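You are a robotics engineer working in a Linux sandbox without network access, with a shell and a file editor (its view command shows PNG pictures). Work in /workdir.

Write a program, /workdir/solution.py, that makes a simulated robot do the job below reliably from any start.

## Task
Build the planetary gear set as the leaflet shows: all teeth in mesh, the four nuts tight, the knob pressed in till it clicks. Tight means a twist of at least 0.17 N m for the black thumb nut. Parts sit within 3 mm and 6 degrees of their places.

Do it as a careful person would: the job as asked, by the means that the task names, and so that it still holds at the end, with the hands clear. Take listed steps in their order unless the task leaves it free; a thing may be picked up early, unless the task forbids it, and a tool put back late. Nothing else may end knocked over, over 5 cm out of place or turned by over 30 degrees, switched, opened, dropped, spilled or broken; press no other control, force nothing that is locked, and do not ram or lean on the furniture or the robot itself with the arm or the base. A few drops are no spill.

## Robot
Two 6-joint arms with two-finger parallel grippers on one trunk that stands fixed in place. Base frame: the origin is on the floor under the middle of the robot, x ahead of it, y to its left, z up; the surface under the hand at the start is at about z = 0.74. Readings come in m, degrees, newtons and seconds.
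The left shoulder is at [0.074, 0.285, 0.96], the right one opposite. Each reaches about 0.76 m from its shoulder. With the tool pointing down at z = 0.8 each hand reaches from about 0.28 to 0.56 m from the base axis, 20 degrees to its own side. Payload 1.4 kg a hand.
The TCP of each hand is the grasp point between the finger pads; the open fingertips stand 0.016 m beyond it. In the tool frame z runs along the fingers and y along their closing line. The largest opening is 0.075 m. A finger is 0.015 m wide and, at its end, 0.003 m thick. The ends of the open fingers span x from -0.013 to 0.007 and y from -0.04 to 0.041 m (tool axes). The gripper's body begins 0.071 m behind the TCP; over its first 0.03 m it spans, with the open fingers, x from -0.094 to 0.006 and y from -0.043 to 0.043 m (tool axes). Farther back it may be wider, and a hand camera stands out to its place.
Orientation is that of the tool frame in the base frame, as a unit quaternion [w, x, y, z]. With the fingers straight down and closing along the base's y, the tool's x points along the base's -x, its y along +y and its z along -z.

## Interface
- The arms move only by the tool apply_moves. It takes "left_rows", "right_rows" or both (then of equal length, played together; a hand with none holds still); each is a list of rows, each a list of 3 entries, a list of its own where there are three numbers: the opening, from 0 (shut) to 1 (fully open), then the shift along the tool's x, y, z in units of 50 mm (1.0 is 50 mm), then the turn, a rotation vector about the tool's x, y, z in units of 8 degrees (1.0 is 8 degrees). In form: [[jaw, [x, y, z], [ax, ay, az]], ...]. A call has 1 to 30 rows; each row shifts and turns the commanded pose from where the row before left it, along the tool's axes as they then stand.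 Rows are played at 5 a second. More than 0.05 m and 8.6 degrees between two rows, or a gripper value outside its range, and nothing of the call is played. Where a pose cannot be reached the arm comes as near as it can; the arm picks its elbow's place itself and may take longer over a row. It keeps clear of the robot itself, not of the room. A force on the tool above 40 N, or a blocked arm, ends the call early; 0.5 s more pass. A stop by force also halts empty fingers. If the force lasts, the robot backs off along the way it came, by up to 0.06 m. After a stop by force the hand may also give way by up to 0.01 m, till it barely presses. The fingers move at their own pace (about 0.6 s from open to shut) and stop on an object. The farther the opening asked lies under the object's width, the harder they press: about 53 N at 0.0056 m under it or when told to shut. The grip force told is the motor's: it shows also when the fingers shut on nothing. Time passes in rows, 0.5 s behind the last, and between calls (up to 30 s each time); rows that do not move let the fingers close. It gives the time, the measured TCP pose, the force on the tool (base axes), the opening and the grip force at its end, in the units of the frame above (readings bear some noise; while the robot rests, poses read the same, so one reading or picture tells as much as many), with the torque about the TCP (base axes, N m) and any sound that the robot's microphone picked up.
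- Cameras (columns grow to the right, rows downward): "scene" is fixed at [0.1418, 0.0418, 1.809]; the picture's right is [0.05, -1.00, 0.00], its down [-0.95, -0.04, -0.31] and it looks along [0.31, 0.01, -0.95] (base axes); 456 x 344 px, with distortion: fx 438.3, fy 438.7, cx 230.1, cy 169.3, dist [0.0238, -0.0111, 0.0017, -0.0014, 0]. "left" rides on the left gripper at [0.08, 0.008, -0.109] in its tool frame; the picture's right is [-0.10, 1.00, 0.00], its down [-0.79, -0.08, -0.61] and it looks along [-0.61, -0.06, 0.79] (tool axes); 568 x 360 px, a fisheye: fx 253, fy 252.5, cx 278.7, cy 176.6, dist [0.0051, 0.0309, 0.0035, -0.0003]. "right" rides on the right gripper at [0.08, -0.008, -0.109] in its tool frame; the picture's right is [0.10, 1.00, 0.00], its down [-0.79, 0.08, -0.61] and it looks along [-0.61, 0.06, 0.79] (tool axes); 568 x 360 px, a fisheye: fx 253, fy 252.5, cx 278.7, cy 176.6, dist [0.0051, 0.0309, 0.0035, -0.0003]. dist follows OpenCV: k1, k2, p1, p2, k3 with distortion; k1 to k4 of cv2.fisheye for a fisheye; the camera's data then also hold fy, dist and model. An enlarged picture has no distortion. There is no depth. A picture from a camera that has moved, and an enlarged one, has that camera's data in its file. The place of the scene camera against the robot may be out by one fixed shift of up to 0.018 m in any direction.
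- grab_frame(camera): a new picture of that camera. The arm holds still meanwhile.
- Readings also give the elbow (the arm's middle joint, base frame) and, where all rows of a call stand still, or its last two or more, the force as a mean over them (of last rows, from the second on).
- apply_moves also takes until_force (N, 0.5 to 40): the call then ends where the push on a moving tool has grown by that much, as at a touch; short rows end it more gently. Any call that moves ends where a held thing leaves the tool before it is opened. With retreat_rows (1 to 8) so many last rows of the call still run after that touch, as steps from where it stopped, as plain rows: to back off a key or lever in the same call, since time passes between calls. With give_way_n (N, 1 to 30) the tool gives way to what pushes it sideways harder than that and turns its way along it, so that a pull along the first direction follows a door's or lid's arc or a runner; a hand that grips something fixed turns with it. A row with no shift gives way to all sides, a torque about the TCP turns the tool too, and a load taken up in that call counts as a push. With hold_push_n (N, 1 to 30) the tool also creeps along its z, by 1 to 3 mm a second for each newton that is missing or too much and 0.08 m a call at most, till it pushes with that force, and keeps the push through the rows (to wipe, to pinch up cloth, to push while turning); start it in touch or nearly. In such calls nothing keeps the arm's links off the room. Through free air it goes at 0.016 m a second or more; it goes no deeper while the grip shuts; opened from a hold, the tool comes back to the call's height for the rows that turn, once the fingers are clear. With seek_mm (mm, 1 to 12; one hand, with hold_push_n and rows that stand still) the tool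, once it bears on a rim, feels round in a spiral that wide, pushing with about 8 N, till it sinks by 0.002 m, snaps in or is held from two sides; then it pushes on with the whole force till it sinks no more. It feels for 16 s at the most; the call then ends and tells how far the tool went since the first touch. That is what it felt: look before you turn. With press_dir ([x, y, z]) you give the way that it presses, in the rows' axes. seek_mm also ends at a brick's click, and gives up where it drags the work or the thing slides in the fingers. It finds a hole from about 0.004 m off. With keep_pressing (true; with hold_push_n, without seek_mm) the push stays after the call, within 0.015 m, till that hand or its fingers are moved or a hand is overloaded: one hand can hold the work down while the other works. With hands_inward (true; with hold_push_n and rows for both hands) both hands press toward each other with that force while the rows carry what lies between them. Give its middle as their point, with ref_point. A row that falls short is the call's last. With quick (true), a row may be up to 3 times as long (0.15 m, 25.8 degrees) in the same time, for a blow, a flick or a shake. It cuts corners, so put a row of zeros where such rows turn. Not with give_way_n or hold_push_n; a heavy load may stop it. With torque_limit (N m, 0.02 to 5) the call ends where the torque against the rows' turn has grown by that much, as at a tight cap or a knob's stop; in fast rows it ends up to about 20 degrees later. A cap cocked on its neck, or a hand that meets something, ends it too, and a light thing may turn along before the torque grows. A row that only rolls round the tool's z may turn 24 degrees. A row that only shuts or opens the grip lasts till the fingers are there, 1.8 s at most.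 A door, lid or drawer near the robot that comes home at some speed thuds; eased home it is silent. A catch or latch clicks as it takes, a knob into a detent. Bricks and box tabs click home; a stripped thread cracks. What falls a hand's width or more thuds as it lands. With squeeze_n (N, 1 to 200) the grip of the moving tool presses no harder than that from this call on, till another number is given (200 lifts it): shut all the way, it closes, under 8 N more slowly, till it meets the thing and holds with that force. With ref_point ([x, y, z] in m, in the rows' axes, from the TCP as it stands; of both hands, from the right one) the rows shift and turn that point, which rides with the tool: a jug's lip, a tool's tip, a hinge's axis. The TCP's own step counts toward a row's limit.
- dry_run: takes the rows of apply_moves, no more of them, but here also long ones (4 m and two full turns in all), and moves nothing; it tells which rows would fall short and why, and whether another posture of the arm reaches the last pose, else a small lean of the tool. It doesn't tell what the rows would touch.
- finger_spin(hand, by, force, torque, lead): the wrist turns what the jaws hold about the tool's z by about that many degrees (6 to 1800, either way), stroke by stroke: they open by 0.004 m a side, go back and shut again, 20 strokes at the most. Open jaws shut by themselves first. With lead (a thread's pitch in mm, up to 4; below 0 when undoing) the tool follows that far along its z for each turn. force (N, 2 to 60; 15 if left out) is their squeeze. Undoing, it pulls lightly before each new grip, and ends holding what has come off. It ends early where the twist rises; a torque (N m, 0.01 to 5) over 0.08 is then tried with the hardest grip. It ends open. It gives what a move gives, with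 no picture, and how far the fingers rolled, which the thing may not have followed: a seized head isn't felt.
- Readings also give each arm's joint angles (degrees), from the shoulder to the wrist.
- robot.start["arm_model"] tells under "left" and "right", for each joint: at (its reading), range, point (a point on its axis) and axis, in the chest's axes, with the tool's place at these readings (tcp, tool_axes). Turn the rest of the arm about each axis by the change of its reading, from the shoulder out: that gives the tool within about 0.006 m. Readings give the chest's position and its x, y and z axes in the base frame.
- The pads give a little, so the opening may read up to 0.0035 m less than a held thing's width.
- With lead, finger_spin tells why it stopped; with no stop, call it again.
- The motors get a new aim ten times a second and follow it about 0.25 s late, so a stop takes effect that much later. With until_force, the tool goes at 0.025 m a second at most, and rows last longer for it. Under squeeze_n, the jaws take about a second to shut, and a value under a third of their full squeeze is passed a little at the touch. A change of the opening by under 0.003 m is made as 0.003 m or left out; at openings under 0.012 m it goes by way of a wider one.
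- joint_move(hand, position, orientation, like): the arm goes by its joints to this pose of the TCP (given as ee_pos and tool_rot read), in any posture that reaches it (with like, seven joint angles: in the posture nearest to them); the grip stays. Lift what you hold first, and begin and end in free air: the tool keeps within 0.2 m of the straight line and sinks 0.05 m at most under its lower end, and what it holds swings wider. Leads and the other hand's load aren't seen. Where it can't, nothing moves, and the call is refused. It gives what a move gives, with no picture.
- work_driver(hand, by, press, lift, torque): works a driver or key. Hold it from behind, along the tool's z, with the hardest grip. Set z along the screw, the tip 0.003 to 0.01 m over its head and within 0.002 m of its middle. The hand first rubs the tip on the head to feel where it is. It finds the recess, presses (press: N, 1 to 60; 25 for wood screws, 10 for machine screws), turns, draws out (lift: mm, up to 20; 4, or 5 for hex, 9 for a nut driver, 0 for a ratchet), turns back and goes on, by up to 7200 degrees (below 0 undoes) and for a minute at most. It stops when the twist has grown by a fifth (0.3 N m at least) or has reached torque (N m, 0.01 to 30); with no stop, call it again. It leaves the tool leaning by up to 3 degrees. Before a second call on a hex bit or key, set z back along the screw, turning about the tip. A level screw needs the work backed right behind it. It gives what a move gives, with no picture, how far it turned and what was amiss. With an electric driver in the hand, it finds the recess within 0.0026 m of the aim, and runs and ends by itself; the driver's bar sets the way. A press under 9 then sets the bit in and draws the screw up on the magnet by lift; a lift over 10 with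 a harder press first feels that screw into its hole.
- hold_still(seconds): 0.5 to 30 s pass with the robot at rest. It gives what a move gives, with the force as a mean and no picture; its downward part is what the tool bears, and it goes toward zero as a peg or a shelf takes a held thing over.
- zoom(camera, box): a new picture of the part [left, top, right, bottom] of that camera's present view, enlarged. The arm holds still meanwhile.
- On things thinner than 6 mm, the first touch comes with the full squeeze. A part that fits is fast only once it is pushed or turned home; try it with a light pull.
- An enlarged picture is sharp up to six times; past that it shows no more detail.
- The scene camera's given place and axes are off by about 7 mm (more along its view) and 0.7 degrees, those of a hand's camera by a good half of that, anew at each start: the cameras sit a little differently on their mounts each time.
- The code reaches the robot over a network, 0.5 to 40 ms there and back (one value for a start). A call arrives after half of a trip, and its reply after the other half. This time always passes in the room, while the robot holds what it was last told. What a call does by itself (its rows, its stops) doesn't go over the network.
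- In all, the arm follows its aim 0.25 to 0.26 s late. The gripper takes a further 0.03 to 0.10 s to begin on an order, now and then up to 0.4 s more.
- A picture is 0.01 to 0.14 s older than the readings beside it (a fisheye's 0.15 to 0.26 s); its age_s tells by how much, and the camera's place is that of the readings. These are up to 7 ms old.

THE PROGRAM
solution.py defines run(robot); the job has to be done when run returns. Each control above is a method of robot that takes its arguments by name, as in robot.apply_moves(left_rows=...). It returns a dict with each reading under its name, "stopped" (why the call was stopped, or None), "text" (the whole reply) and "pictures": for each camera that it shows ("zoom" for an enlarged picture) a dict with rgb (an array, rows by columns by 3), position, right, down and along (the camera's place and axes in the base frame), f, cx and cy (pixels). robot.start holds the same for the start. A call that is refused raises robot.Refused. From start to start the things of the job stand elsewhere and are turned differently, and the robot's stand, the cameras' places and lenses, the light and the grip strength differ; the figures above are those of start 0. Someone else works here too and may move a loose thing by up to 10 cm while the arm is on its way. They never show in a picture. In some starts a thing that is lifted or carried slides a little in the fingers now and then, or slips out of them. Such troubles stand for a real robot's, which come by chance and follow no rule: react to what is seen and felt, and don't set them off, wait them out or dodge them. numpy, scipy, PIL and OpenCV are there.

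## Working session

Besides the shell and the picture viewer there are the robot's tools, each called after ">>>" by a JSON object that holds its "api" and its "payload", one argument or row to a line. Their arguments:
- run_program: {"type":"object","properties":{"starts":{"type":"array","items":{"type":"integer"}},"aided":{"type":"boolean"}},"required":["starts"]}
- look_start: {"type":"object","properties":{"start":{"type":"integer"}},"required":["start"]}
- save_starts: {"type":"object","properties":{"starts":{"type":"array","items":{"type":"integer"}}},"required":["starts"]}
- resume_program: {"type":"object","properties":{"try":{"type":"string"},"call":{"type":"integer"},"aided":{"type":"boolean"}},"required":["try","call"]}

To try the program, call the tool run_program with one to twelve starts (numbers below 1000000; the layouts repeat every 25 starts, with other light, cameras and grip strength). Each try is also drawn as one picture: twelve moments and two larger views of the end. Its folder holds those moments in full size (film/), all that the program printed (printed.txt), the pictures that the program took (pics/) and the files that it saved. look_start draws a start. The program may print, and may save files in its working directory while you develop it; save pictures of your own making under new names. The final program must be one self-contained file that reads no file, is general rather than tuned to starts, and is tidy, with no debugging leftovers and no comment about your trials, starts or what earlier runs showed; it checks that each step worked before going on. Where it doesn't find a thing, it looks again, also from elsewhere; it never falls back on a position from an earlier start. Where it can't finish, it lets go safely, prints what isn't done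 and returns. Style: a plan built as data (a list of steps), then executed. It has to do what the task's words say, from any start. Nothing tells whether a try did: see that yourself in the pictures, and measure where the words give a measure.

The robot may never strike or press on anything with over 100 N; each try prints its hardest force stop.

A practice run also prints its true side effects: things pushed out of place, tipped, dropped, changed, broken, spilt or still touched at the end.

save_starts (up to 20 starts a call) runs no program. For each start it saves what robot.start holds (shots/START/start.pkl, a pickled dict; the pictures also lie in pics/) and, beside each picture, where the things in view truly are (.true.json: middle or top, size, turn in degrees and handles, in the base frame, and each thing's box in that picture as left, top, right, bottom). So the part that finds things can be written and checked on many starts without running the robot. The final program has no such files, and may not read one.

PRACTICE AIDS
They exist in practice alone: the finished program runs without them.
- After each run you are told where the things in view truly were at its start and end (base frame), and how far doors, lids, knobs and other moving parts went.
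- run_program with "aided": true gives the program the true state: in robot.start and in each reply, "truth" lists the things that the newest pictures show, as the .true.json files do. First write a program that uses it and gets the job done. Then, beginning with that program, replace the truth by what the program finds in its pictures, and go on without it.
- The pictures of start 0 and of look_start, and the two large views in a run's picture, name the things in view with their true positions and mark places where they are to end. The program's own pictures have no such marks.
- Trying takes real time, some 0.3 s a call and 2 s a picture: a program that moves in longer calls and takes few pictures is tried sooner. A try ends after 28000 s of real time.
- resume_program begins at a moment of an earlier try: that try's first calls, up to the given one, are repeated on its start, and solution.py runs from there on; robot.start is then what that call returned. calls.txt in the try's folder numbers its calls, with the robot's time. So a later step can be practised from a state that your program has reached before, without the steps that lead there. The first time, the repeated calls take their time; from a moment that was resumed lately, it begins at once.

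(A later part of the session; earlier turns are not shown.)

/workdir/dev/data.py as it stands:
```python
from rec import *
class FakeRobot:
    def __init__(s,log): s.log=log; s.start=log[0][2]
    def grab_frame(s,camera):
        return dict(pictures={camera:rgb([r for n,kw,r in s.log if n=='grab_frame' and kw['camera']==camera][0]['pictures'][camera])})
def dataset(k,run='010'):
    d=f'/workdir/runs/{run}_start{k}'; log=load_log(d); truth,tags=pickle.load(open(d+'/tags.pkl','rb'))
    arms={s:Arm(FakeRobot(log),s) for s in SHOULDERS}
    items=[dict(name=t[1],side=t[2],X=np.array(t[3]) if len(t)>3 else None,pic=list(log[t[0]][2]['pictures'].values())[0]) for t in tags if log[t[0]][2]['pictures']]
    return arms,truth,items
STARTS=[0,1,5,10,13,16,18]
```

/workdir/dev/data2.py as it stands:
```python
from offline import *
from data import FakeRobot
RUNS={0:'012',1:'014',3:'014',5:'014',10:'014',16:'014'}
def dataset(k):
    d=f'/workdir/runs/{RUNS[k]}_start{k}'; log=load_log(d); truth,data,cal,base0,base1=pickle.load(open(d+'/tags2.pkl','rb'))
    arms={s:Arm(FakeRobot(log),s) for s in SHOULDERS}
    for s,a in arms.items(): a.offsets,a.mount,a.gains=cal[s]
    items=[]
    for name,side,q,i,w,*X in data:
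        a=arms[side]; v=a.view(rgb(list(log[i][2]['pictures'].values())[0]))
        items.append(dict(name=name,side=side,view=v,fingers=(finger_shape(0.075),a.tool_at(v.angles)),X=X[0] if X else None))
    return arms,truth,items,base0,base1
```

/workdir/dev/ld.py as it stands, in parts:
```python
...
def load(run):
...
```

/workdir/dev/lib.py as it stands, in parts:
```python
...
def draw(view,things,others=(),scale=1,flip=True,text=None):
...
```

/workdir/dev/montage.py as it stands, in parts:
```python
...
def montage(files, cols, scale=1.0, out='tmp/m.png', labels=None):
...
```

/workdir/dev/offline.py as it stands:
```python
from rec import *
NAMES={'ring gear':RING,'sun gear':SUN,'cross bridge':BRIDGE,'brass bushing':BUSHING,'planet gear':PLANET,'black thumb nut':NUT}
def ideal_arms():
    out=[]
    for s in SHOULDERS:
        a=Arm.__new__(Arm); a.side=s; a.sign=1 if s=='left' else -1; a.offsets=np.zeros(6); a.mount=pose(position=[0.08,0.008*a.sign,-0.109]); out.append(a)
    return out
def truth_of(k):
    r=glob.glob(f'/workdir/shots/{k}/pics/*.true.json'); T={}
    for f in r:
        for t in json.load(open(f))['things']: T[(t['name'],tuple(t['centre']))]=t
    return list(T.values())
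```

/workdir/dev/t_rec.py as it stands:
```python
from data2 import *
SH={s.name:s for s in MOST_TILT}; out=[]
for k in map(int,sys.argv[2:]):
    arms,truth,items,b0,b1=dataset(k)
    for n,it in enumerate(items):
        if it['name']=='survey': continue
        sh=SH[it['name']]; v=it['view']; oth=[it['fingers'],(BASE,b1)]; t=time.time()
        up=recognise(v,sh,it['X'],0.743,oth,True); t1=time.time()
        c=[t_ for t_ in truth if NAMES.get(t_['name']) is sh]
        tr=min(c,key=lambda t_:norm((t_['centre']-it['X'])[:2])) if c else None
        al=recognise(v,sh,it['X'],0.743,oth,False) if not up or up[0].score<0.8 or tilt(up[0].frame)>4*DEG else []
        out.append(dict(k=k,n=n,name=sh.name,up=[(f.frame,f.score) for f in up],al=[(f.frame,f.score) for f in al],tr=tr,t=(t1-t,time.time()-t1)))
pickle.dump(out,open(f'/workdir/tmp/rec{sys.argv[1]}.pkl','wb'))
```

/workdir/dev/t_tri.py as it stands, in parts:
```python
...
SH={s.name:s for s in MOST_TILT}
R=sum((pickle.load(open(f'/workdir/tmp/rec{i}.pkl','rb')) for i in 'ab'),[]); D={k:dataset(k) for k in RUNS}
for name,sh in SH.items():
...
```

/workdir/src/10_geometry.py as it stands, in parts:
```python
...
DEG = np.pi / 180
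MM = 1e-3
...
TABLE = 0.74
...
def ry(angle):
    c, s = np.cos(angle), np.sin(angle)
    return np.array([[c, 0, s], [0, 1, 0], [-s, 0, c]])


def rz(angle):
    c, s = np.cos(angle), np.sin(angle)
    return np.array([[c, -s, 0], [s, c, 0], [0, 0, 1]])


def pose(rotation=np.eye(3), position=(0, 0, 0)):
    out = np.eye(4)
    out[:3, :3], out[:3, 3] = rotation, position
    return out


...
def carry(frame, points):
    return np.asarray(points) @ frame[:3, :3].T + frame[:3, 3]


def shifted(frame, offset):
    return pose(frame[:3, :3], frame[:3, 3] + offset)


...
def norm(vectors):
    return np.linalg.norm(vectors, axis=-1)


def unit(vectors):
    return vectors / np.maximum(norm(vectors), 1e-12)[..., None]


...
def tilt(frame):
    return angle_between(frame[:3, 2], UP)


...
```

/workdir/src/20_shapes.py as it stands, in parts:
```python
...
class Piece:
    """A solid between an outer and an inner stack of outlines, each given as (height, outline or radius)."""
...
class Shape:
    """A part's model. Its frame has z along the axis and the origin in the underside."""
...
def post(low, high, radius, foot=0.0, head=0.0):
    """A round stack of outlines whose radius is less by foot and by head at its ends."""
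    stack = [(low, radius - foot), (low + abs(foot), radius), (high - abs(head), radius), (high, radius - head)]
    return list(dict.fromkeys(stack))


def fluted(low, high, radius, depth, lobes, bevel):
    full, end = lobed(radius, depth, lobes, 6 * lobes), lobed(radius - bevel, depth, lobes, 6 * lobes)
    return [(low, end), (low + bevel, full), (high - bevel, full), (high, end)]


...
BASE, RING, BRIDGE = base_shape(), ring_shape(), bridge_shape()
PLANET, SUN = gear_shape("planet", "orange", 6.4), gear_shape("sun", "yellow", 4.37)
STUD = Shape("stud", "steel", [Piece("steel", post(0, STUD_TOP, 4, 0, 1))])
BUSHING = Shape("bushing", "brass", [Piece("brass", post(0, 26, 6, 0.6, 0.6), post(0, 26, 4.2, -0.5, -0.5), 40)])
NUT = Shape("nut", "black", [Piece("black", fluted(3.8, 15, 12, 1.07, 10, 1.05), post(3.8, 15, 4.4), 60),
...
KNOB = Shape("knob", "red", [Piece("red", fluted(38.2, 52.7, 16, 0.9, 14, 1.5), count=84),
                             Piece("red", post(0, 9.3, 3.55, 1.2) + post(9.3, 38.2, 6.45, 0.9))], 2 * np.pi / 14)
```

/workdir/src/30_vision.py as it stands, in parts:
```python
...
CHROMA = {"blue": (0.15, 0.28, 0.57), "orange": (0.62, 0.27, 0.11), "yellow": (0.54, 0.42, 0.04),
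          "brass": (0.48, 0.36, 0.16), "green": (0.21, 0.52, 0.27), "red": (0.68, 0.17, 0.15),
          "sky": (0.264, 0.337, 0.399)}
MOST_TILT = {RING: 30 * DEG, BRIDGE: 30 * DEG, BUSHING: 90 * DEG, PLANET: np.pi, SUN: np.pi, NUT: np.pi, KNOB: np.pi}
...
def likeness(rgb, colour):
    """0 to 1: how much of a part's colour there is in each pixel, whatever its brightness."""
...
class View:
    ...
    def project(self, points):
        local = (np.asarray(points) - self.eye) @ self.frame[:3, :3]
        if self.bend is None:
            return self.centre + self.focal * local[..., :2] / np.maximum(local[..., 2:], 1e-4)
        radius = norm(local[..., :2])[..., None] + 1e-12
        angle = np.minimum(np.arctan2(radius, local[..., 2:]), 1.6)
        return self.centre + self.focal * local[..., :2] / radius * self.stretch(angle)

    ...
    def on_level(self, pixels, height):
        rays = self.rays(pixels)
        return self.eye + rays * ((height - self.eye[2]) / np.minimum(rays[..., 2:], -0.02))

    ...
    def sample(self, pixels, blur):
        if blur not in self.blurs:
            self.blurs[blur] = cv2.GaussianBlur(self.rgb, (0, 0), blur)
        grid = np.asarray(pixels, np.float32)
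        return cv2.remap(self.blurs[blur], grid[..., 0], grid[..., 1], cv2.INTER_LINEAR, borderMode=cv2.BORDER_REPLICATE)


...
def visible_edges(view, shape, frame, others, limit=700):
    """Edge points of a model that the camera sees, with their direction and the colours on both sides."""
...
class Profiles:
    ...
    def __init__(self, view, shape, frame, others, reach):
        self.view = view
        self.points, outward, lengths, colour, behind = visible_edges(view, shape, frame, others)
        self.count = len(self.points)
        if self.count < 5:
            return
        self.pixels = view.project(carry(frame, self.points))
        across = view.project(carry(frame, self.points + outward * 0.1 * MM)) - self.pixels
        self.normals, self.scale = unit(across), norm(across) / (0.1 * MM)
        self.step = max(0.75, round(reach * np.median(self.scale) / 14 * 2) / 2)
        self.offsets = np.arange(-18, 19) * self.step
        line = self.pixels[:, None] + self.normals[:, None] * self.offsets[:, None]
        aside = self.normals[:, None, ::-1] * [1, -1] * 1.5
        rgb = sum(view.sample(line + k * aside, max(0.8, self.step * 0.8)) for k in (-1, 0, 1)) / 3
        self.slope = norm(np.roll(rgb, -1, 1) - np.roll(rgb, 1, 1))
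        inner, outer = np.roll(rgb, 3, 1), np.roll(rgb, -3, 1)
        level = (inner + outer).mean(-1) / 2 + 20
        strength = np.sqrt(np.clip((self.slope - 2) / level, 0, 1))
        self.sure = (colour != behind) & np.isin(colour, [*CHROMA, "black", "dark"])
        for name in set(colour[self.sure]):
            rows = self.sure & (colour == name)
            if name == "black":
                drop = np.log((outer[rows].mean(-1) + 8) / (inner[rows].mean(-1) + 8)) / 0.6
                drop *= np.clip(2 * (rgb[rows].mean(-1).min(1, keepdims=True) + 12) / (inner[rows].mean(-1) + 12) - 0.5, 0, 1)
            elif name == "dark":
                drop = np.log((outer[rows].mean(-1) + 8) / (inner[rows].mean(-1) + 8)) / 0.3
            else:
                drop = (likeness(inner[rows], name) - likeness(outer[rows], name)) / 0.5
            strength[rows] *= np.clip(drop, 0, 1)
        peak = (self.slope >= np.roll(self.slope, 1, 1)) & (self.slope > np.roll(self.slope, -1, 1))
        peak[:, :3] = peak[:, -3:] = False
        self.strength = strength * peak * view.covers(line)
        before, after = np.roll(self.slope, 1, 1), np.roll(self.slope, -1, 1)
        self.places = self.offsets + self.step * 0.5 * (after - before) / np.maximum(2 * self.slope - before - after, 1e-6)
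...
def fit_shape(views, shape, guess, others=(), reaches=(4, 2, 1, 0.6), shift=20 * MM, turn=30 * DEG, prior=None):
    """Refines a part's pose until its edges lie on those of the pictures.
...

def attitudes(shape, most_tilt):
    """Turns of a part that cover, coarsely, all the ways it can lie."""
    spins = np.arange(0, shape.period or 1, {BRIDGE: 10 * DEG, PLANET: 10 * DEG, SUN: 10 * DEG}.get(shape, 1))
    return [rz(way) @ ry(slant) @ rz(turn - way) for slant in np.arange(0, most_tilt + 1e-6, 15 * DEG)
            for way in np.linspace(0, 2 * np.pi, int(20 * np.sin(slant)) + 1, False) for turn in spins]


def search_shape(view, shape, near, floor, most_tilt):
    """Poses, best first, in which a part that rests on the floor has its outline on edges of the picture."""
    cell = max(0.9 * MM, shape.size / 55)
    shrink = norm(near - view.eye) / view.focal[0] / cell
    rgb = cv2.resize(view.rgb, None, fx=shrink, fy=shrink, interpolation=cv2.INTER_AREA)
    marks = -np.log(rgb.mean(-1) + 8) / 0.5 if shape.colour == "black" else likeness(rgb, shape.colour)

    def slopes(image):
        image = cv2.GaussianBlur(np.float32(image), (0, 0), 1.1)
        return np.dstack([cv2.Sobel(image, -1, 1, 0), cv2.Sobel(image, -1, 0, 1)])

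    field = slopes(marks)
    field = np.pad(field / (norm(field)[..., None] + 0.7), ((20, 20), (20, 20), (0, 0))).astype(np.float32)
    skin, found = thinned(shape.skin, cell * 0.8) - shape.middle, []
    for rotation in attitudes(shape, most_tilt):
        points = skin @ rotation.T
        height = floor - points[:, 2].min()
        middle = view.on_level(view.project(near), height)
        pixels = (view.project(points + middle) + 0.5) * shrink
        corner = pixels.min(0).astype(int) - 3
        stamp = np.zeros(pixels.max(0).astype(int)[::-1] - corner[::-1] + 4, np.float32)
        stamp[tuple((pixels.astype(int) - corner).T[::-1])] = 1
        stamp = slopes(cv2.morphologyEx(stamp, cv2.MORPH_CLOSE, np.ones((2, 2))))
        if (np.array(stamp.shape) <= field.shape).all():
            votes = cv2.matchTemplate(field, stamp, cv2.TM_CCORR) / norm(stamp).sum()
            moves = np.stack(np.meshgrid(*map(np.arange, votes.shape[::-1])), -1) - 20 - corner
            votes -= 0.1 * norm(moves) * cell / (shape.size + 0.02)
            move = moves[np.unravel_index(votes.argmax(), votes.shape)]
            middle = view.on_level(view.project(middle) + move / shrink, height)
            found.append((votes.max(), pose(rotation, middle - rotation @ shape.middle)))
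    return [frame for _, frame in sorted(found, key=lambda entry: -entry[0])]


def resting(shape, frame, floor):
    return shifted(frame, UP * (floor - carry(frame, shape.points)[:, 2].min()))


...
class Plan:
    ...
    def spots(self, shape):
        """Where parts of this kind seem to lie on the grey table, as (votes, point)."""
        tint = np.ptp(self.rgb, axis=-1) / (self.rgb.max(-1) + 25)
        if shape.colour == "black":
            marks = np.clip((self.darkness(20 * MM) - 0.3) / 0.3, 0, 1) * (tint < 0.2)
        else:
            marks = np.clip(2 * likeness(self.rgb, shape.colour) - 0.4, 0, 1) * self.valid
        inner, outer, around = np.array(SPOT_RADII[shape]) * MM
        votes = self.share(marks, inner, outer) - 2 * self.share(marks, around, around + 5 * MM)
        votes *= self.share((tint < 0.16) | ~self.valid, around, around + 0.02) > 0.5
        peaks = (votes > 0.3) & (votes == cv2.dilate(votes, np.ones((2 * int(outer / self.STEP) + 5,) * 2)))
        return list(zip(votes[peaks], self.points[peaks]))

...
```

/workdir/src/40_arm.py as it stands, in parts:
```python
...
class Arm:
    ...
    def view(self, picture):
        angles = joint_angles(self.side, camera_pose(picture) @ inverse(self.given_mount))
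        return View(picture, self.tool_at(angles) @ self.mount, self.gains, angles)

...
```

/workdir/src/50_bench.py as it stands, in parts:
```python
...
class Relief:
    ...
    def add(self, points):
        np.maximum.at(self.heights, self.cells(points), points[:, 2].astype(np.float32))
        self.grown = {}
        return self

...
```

View /workdir/tmp/m.png

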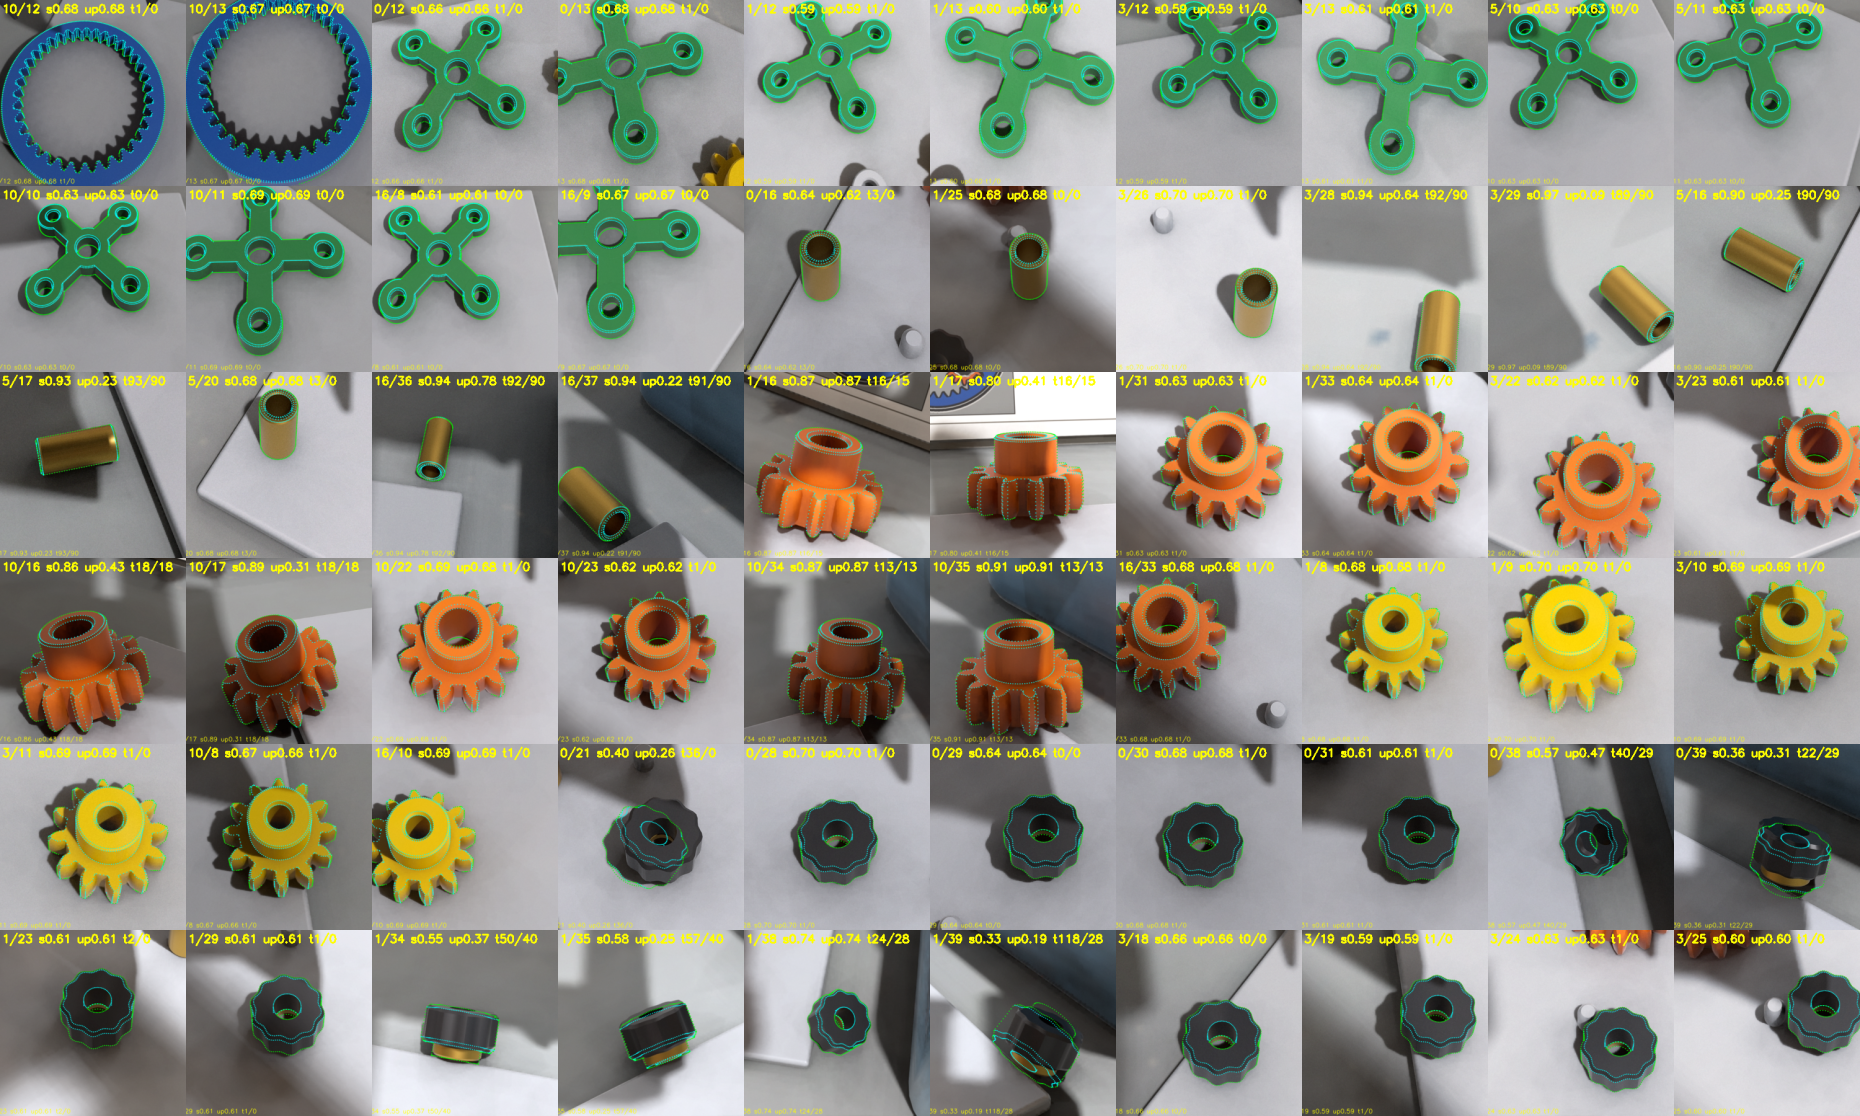

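```bash
cd /workdir/dev && export OMP_NUM_THREADS=1 OPENBLAS_NUM_THREADS=1 && python - <<'E'
from data2 import *
R=sum((pickle.load(open(f'/workdir/tmp/rec{i}.pkl','rb')) for i in 'ab'),[]); D={k:dataset(k) for k in RUNS}; ims=[]
for r in R:
    if r['name']=='knob' or r['name']=='nut' and (r['tr']['tilt']>0 or (r['k'],r['n'])==(0,21)):
        it=D[r['k']][2][r['n']]; v=it['view']; F,sc=max(r['up']+r['al'],key=lambda f:f[1])
        im=np.uint8(255*np.clip(v.rgb[::-1,::-1,::-1]/255,0,1)**0.65).copy()
        if r['name']=='knob': im=draw(v,[(KNOB,F)])
        cv2.putText(im,f"{r['k']}/{r['n']} {sc:.2f} t{r['tr']['tilt'] if r['tr'] else round(tilt(F)/DEG)}",(5,50),0,1.3,(0,255,255),2); ims.append(im)
print(len(ims)); montage(ims,9,0.38,'/workdir/tmp/m.png')
E
```

```text
25
```

View /workdir/tmp/m.png

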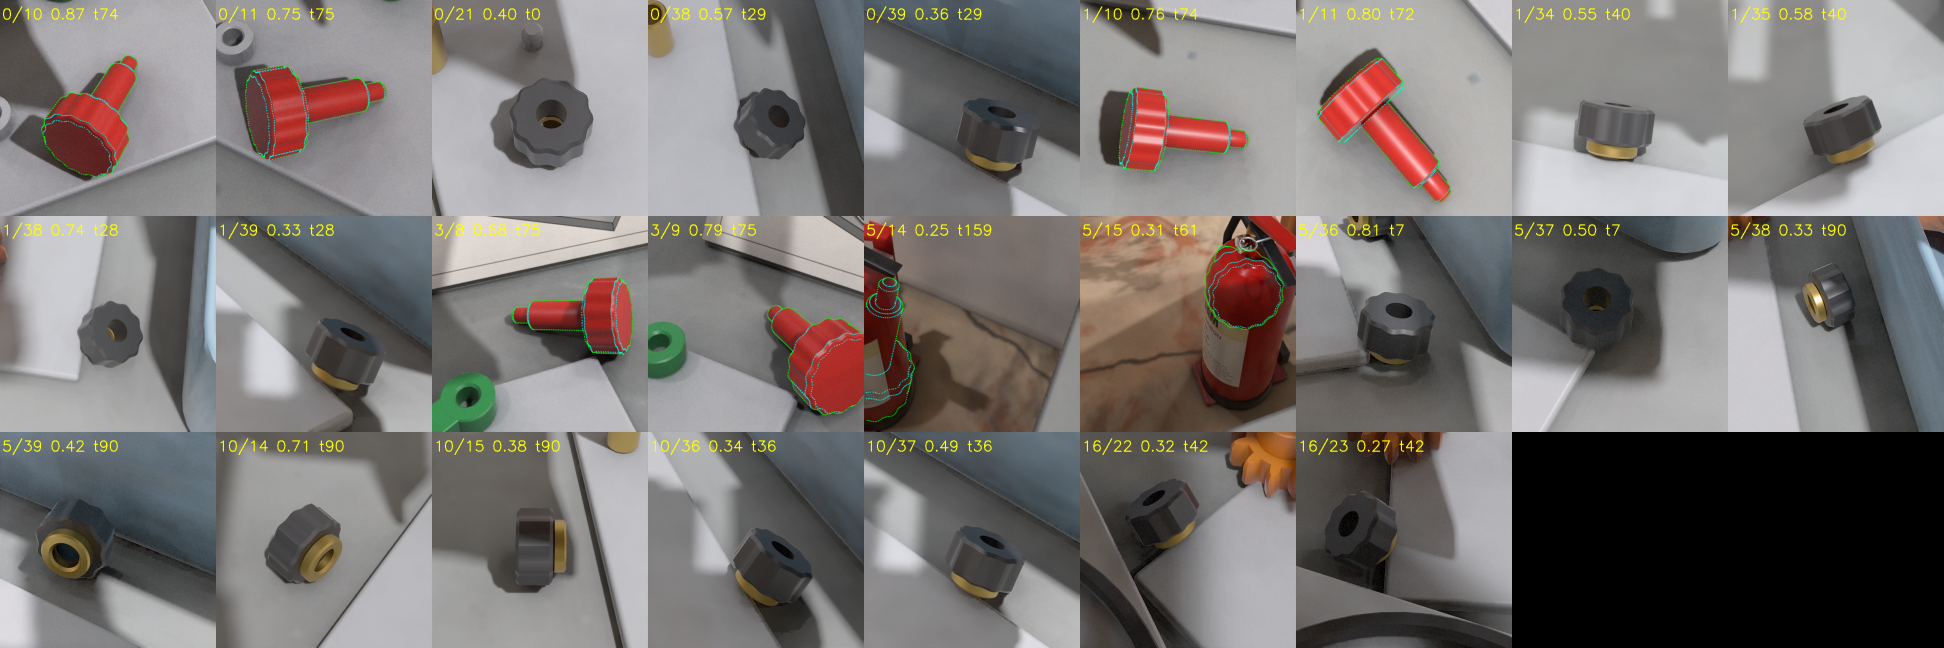

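```bash
cd /workdir && export OMP_NUM_THREADS=1 OPENBLAS_NUM_THREADS=1 && python - <<'E'
s=open('src/20_shapes.py').read()
a=s.index('BUSHING = Shape')
s=s[:a]+'''BUSHING = Shape("bushing", "brass", [Piece("brass", post(0, 26, 6.05, 0.4, 0.4), post(0, 26, 4.25, -0.5, -0.5), 40)])
NUT = Shape("nut", "slate", [Piece("slate", fluted(4, 15, 12, 1.07, 10, 1.05), post(4, 15, 4.4), 60),
                             Piece("brass", post(0, 4, 7.5, 0.6), post(0, 4, 4, -0.7))], 36 * DEG)
KNOB = Shape("knob", "red", [Piece("red", fluted(40.8, 56.2, 17, 0.95, 14, 1.6), count=84),
                             Piece("red", post(0, 10, 3.8, 1.3) + post(10, 40.8, 6.9, 1))], 2 * np.pi / 14)


'''
open('src/20_shapes.py','w').write(s)
s=open('src/30_vision.py').read()
s=s.replace('''        self.step = max(0.75, round(reach * np.median(self.scale) / 14 * 2) / 2)
''','''        self.step = max(0.75, round(max(reach, 1.6 * MM) * np.median(self.scale) / 14 * 2) / 2)
''')
s=s.replace('''        aside = self.normals[:, None, ::-1] * [1, -1] * 1.5
        rgb = sum(view.sample(line + k * aside, max(0.8, self.step * 0.8)) for k in (-1, 0, 1)) / 3
        self.slope = norm(np.roll(rgb, -1, 1) - np.roll(rgb, 1, 1))
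''','''        aside = self.normals[:, None, ::-1] * [1, -1] * 2 * self.step
        lines = [view.sample(line + k * aside, max(0.8, self.step * 0.8)) for k in (-1, 0, 1)]
        rgb = sum(lines) / 3
        self.slope = norm(np.roll(rgb, -1, 1) - np.roll(rgb, 1, 1))
''')
s=s.replace('''        strength = np.sqrt(np.clip((self.slope - 2) / level, 0, 1))
        self.sure = (colour != behind) & np.isin(colour, [*CHROMA, "black", "dark"])
''','''        strength = np.sqrt(np.clip((self.slope - 0.7 * norm(lines[0] - lines[2])) / level, 0, 1))
        self.sure = (colour != behind) & np.isin(colour, [*CHROMA, "black", "dark", "slate"])
''')
s=s.replace('''            elif name == "dark":
''','''            elif name == "slate":
                drop = np.maximum(0.6, np.log((outer[rows].mean(-1) + 8) / (inner[rows].mean(-1) + 8)) / 0.1)
                drop *= np.clip(2 - 7 * np.ptp(inner[rows], axis=-1) / (inner[rows].max(-1) + 25), 0, 1)
            elif name == "dark":
''')
a=s.index('def attitudes('); b=s.index('def resting(')
s=s[:a]+'''def attitudes(shape, most_tilt):
    """Turns of a part that cover, coarsely, all the ways it can lie."""
    spins = np.arange(0, shape.period or 1, {BRIDGE: 10, PLANET: 10, SUN: 10, NUT: 18}.get(shape, 90) * DEG)
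    return [rz(way) @ ry(slant) @ rz(turn - way) for slant in np.arange(0, most_tilt + 1e-6, 15 * DEG)
            for way in np.linspace(0, 2 * np.pi, int(20 * np.sin(slant)) + 1, False) for turn in spins]


def search_shape(view, shape, near, floor, most_tilt):
    """Poses, best first, in which a part that rests on the floor has its edges on those of the picture."""
    cell = max(0.5 * MM, shape.size / 70)
    shrink, reach = norm(near - view.eye) / view.focal[0] / cell, int((0.016 + shape.size / 8) / cell)
    rgb = cv2.resize(view.rgb, None, fx=shrink, fy=shrink, interpolation=cv2.INTER_AREA)

    def directions(image, faint, power):
        """The way in which the image falls off, as a complex number; squared, it has no sign."""
        slope = -(cv2.Sobel(np.float32(image), -1, 1, 0) + 1j * cv2.Sobel(np.float32(image), -1, 0, 1))
        way = (slope / (np.abs(slope) + 1e-9)) ** power * np.abs(slope) / (np.abs(slope) + faint)
        return np.pad(cv2.GaussianBlur(np.dstack([way.real, way.imag]), (0, 0), 1), ((300, 300), (300, 300), (0, 0)))

    light = np.log(rgb.mean(-1) + 8)
    fields = {piece.colour: directions(likeness(rgb, piece.colour) if piece.colour in CHROMA else -light, 0.6, 1) for piece in shape.pieces}
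    fields["any"], found = directions(light, 0.25, 2), []
    for rotation in attitudes(shape, most_tilt):
        middle = view.on_level(view.project(near), floor - ((shape.points - shape.middle) @ rotation[2]).min())
        frame = pose(rotation, middle - rotation @ shape.middle)
        points, outward, lengths, colour, behind = visible_edges(view, shape, frame, (), 200)
        if len(points) < 20:
            continue
        pixels = view.project(carry(frame, points))
        ways = unit(view.project(carry(frame, points + outward * 0.1 * MM)) - pixels) @ [1, 1j]
        cells = ((pixels + 0.5) * shrink).astype(int)
        (left, top), (right, bottom), votes, total = cells.min(0), cells.max(0) + 1, 0, 0
        for name, picture in fields.items():
            marks = ways ** 2 * lengths * 0.5 if name == "any" else ways * lengths * ((colour == name) & (behind != name))
            stamp = np.zeros((bottom - top, right - left, 2), np.float32)
            np.add.at(stamp, (cells[:, 1] - top, cells[:, 0] - left), np.c_[marks.real, marks.imag])
            window = picture[300 + top - reach:300 + bottom + reach, 300 + left - reach:300 + right + reach]
            votes, total = votes + cv2.matchTemplate(window, stamp, cv2.TM_CCORR), total + np.abs(marks).sum()
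        move = np.array(np.unravel_index(votes.argmax(), votes.shape)[::-1]) - reach
        found.append((votes.max() / total ** 0.6, shifted(frame, view.on_level(view.project(middle) + move / shrink, middle[2]) - middle)))
    return [frame for _, frame in sorted(found, key=lambda entry: -entry[0])]


'''+s[b:]
s=s.replace('if shape.colour == "black":\n            marks','if shape is NUT:\n            marks')
open('src/30_vision.py','w').write(s)
E
cat > dev/t_rec2.py <<'E'
from data2 import *
SH={s.name:s for s in MOST_TILT}
R=sum((pickle.load(open(f'/workdir/tmp/rec{i}.pkl','rb')) for i in 'ab'),[]); D={k:dataset(k) for k in RUNS}; ims=[]
for name,sh in SH.items():
    rows=[]
    for r in R:
        if r['name']!=name: continue
        F,sc=max(r['up']+r['al'],key=lambda f:f[1]); tr=r['tr']; it=D[r['k']][2][r['n']]; v=it['view']; mid=carry(F,sh.middle)
        tt=tr['tilt'] if tr else 75; err=abs(tilt(F)/DEG-tt)
        if sc>0.6 and err<5: rows.append((sc,err,(mid[2]-tr['centre'][2])/MM if tr else (carry(F,sh.points)[:,2].min()-TABLE)/MM,r['t'][0],r['t'][1]))
        if sc<=0.6 or err>=5 or name in sys.argv and tt>0:
            ims.append(cv2.resize(draw(v,[(sh,F)],[it['fingers']])[60:,30:-30],(300,300),interpolation=cv2.INTER_AREA)); cv2.putText(ims[-1],f"{r['k']}/{r['n']} s{sc:.2f} up{r['up'][0][1]:.2f} t{tilt(F)/DEG:.0f}/{tt}",(3,20),0,0.6,(0,255,255),2)
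    if rows: rows=np.array(rows); print(name,len(rows),'score min/med',rows[:,0].min().round(2),np.median(rows[:,0]).round(2),'tilt med/max',np.median(rows[:,1]).round(1),rows[:,1].max().round(1),'dz',rows[:,2].mean().round(1),rows[:,2].std().round(1),'t',rows[:,3:].mean(0).round(1),rows[:,4].max().round(1))
print(len(ims)); montage(ims[:32],8,0.75,'/workdir/tmp/m.png')
E
cd dev; (python t_rec.py a 0 1 3 & python t_rec.py b 5 10 16; wait) && python t_rec2.py nut
```

```text
ring 12 score min/med 0.63 0.68 tilt med/max 0.8 1.1 dz 1.4 1.3 t [0.4 2. ] 2.5
bridge 6 score min/med 0.6 0.63 tilt med/max 0.4 0.7 dz 0.0 0.9 t [1.  6.8] 7.9
bushing 47 score min/med 0.74 0.83 tilt med/max 0.8 3.4 dz 1.4 1.1 t [0.1 0.3] 1.0
planet 48 score min/med 0.63 0.82 tilt med/max 0.5 1.0 dz -0.2 0.9 t [0.3 2.2] 5.5
sun 12 score min/med 0.7 0.74 tilt med/max 0.7 1.2 dz 0.1 0.7 t [0.3 4.7] 5.6
nut 46 score min/med 0.66 0.87 tilt med/max 0.7 2.0 dz 0.6 1.2 t [0.2 1.6] 4.4
knob 6 score min/med 0.64 0.8 tilt med/max 0.9 2.9 dz 1.5 2.7 t [0.2 2.3] 2.5
27
```

View /workdir/tmp/m.png

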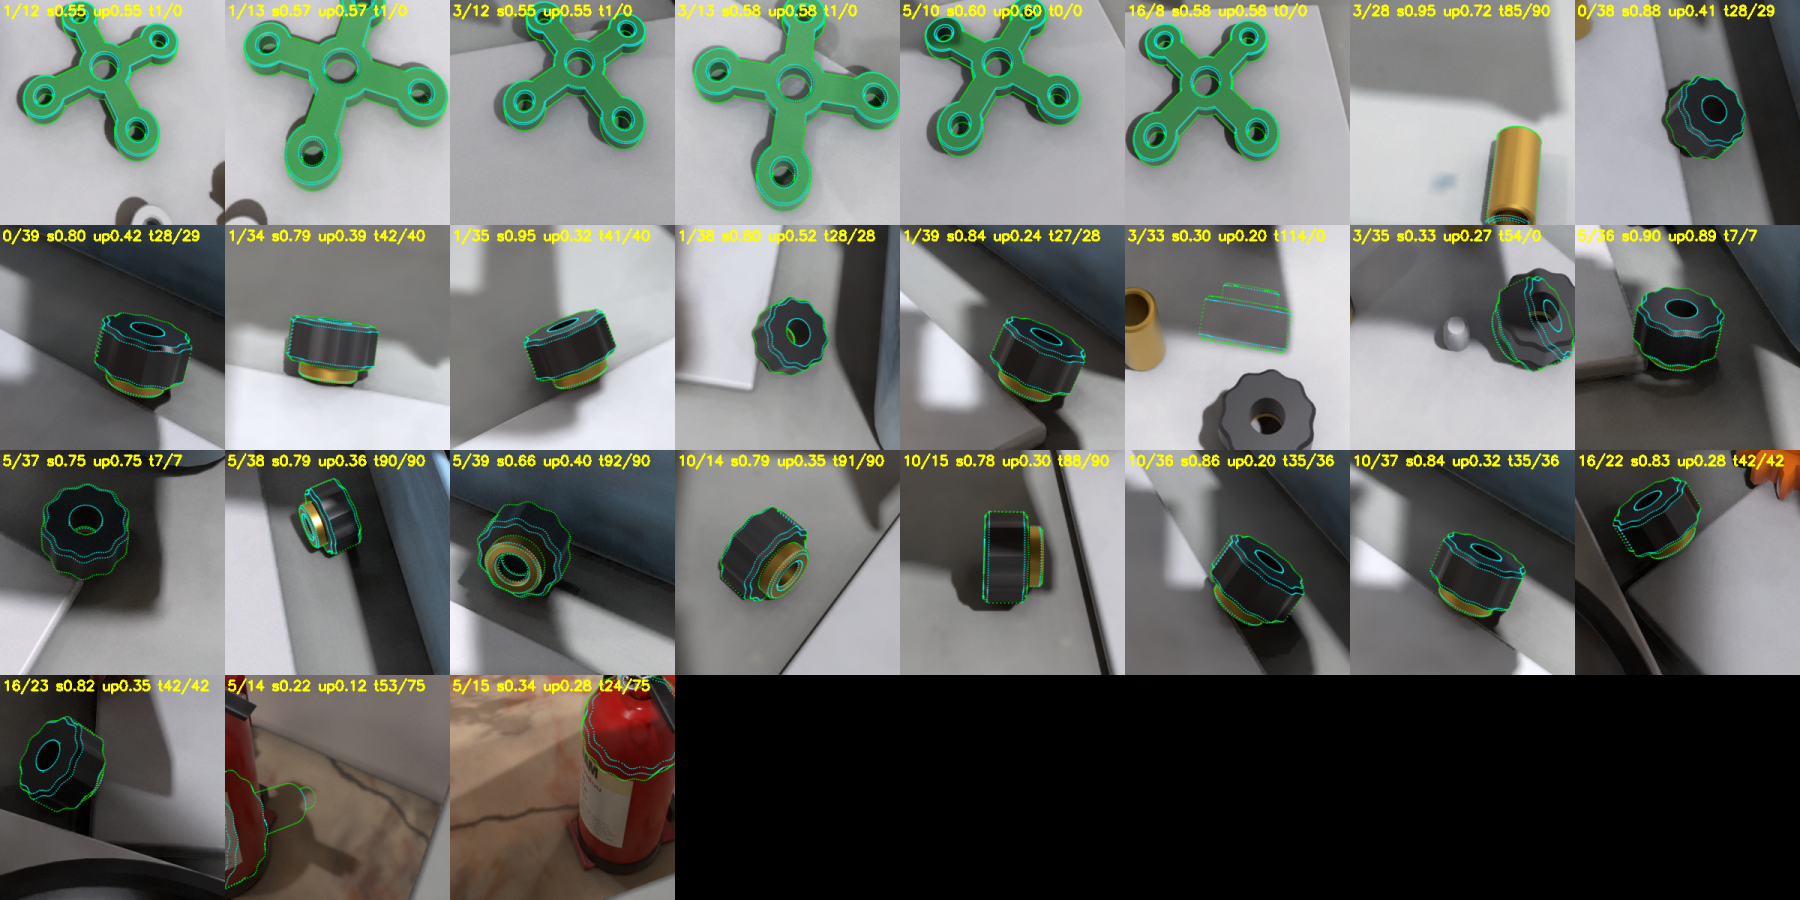

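```bash
cd /workdir/dev && export OMP_NUM_THREADS=1 OPENBLAS_NUM_THREADS=1 && cat > t_dims2.py <<'E'
from dims import *
R=sum((pickle.load(open(f'/workdir/tmp/rec{i}.pkl','rb')) for i in 'ab'),[]); D={k:dataset(k) for k in RUNS}
def items(sh,least=0.5):
    out=[]
    for r in R:
        if r['name']==sh.name:
            it=D[r['k']][2][r['n']]; F,sc=max(r['up']+r['al'],key=lambda f:f[1])
            if sc>least: f=fit_shape([it['view']],sh,F,[it['fingers']],(1.5,1,0.6)); out.append((it['view'],f.frame,[it['fingers']])); scs.append(f.score)
    return out
r=lambda P:norm(P[:,:2]); z=lambda P:P[:,2]; scs=[]
if __name__=='__main__':
    ims=[]
    for sh,i in ((BRIDGE,3),(RING,4),(PLANET,12),(KNOB,2)):
        v,F,o=items(sh)[i]; ims.append(draw(v,[(sh,F)],o,2.4)[300:1100,300:1100])
    montage(ims,2,1,'/workdir/tmp/m.png')
E
python t_dims2.py
```

```text
(no output)
```

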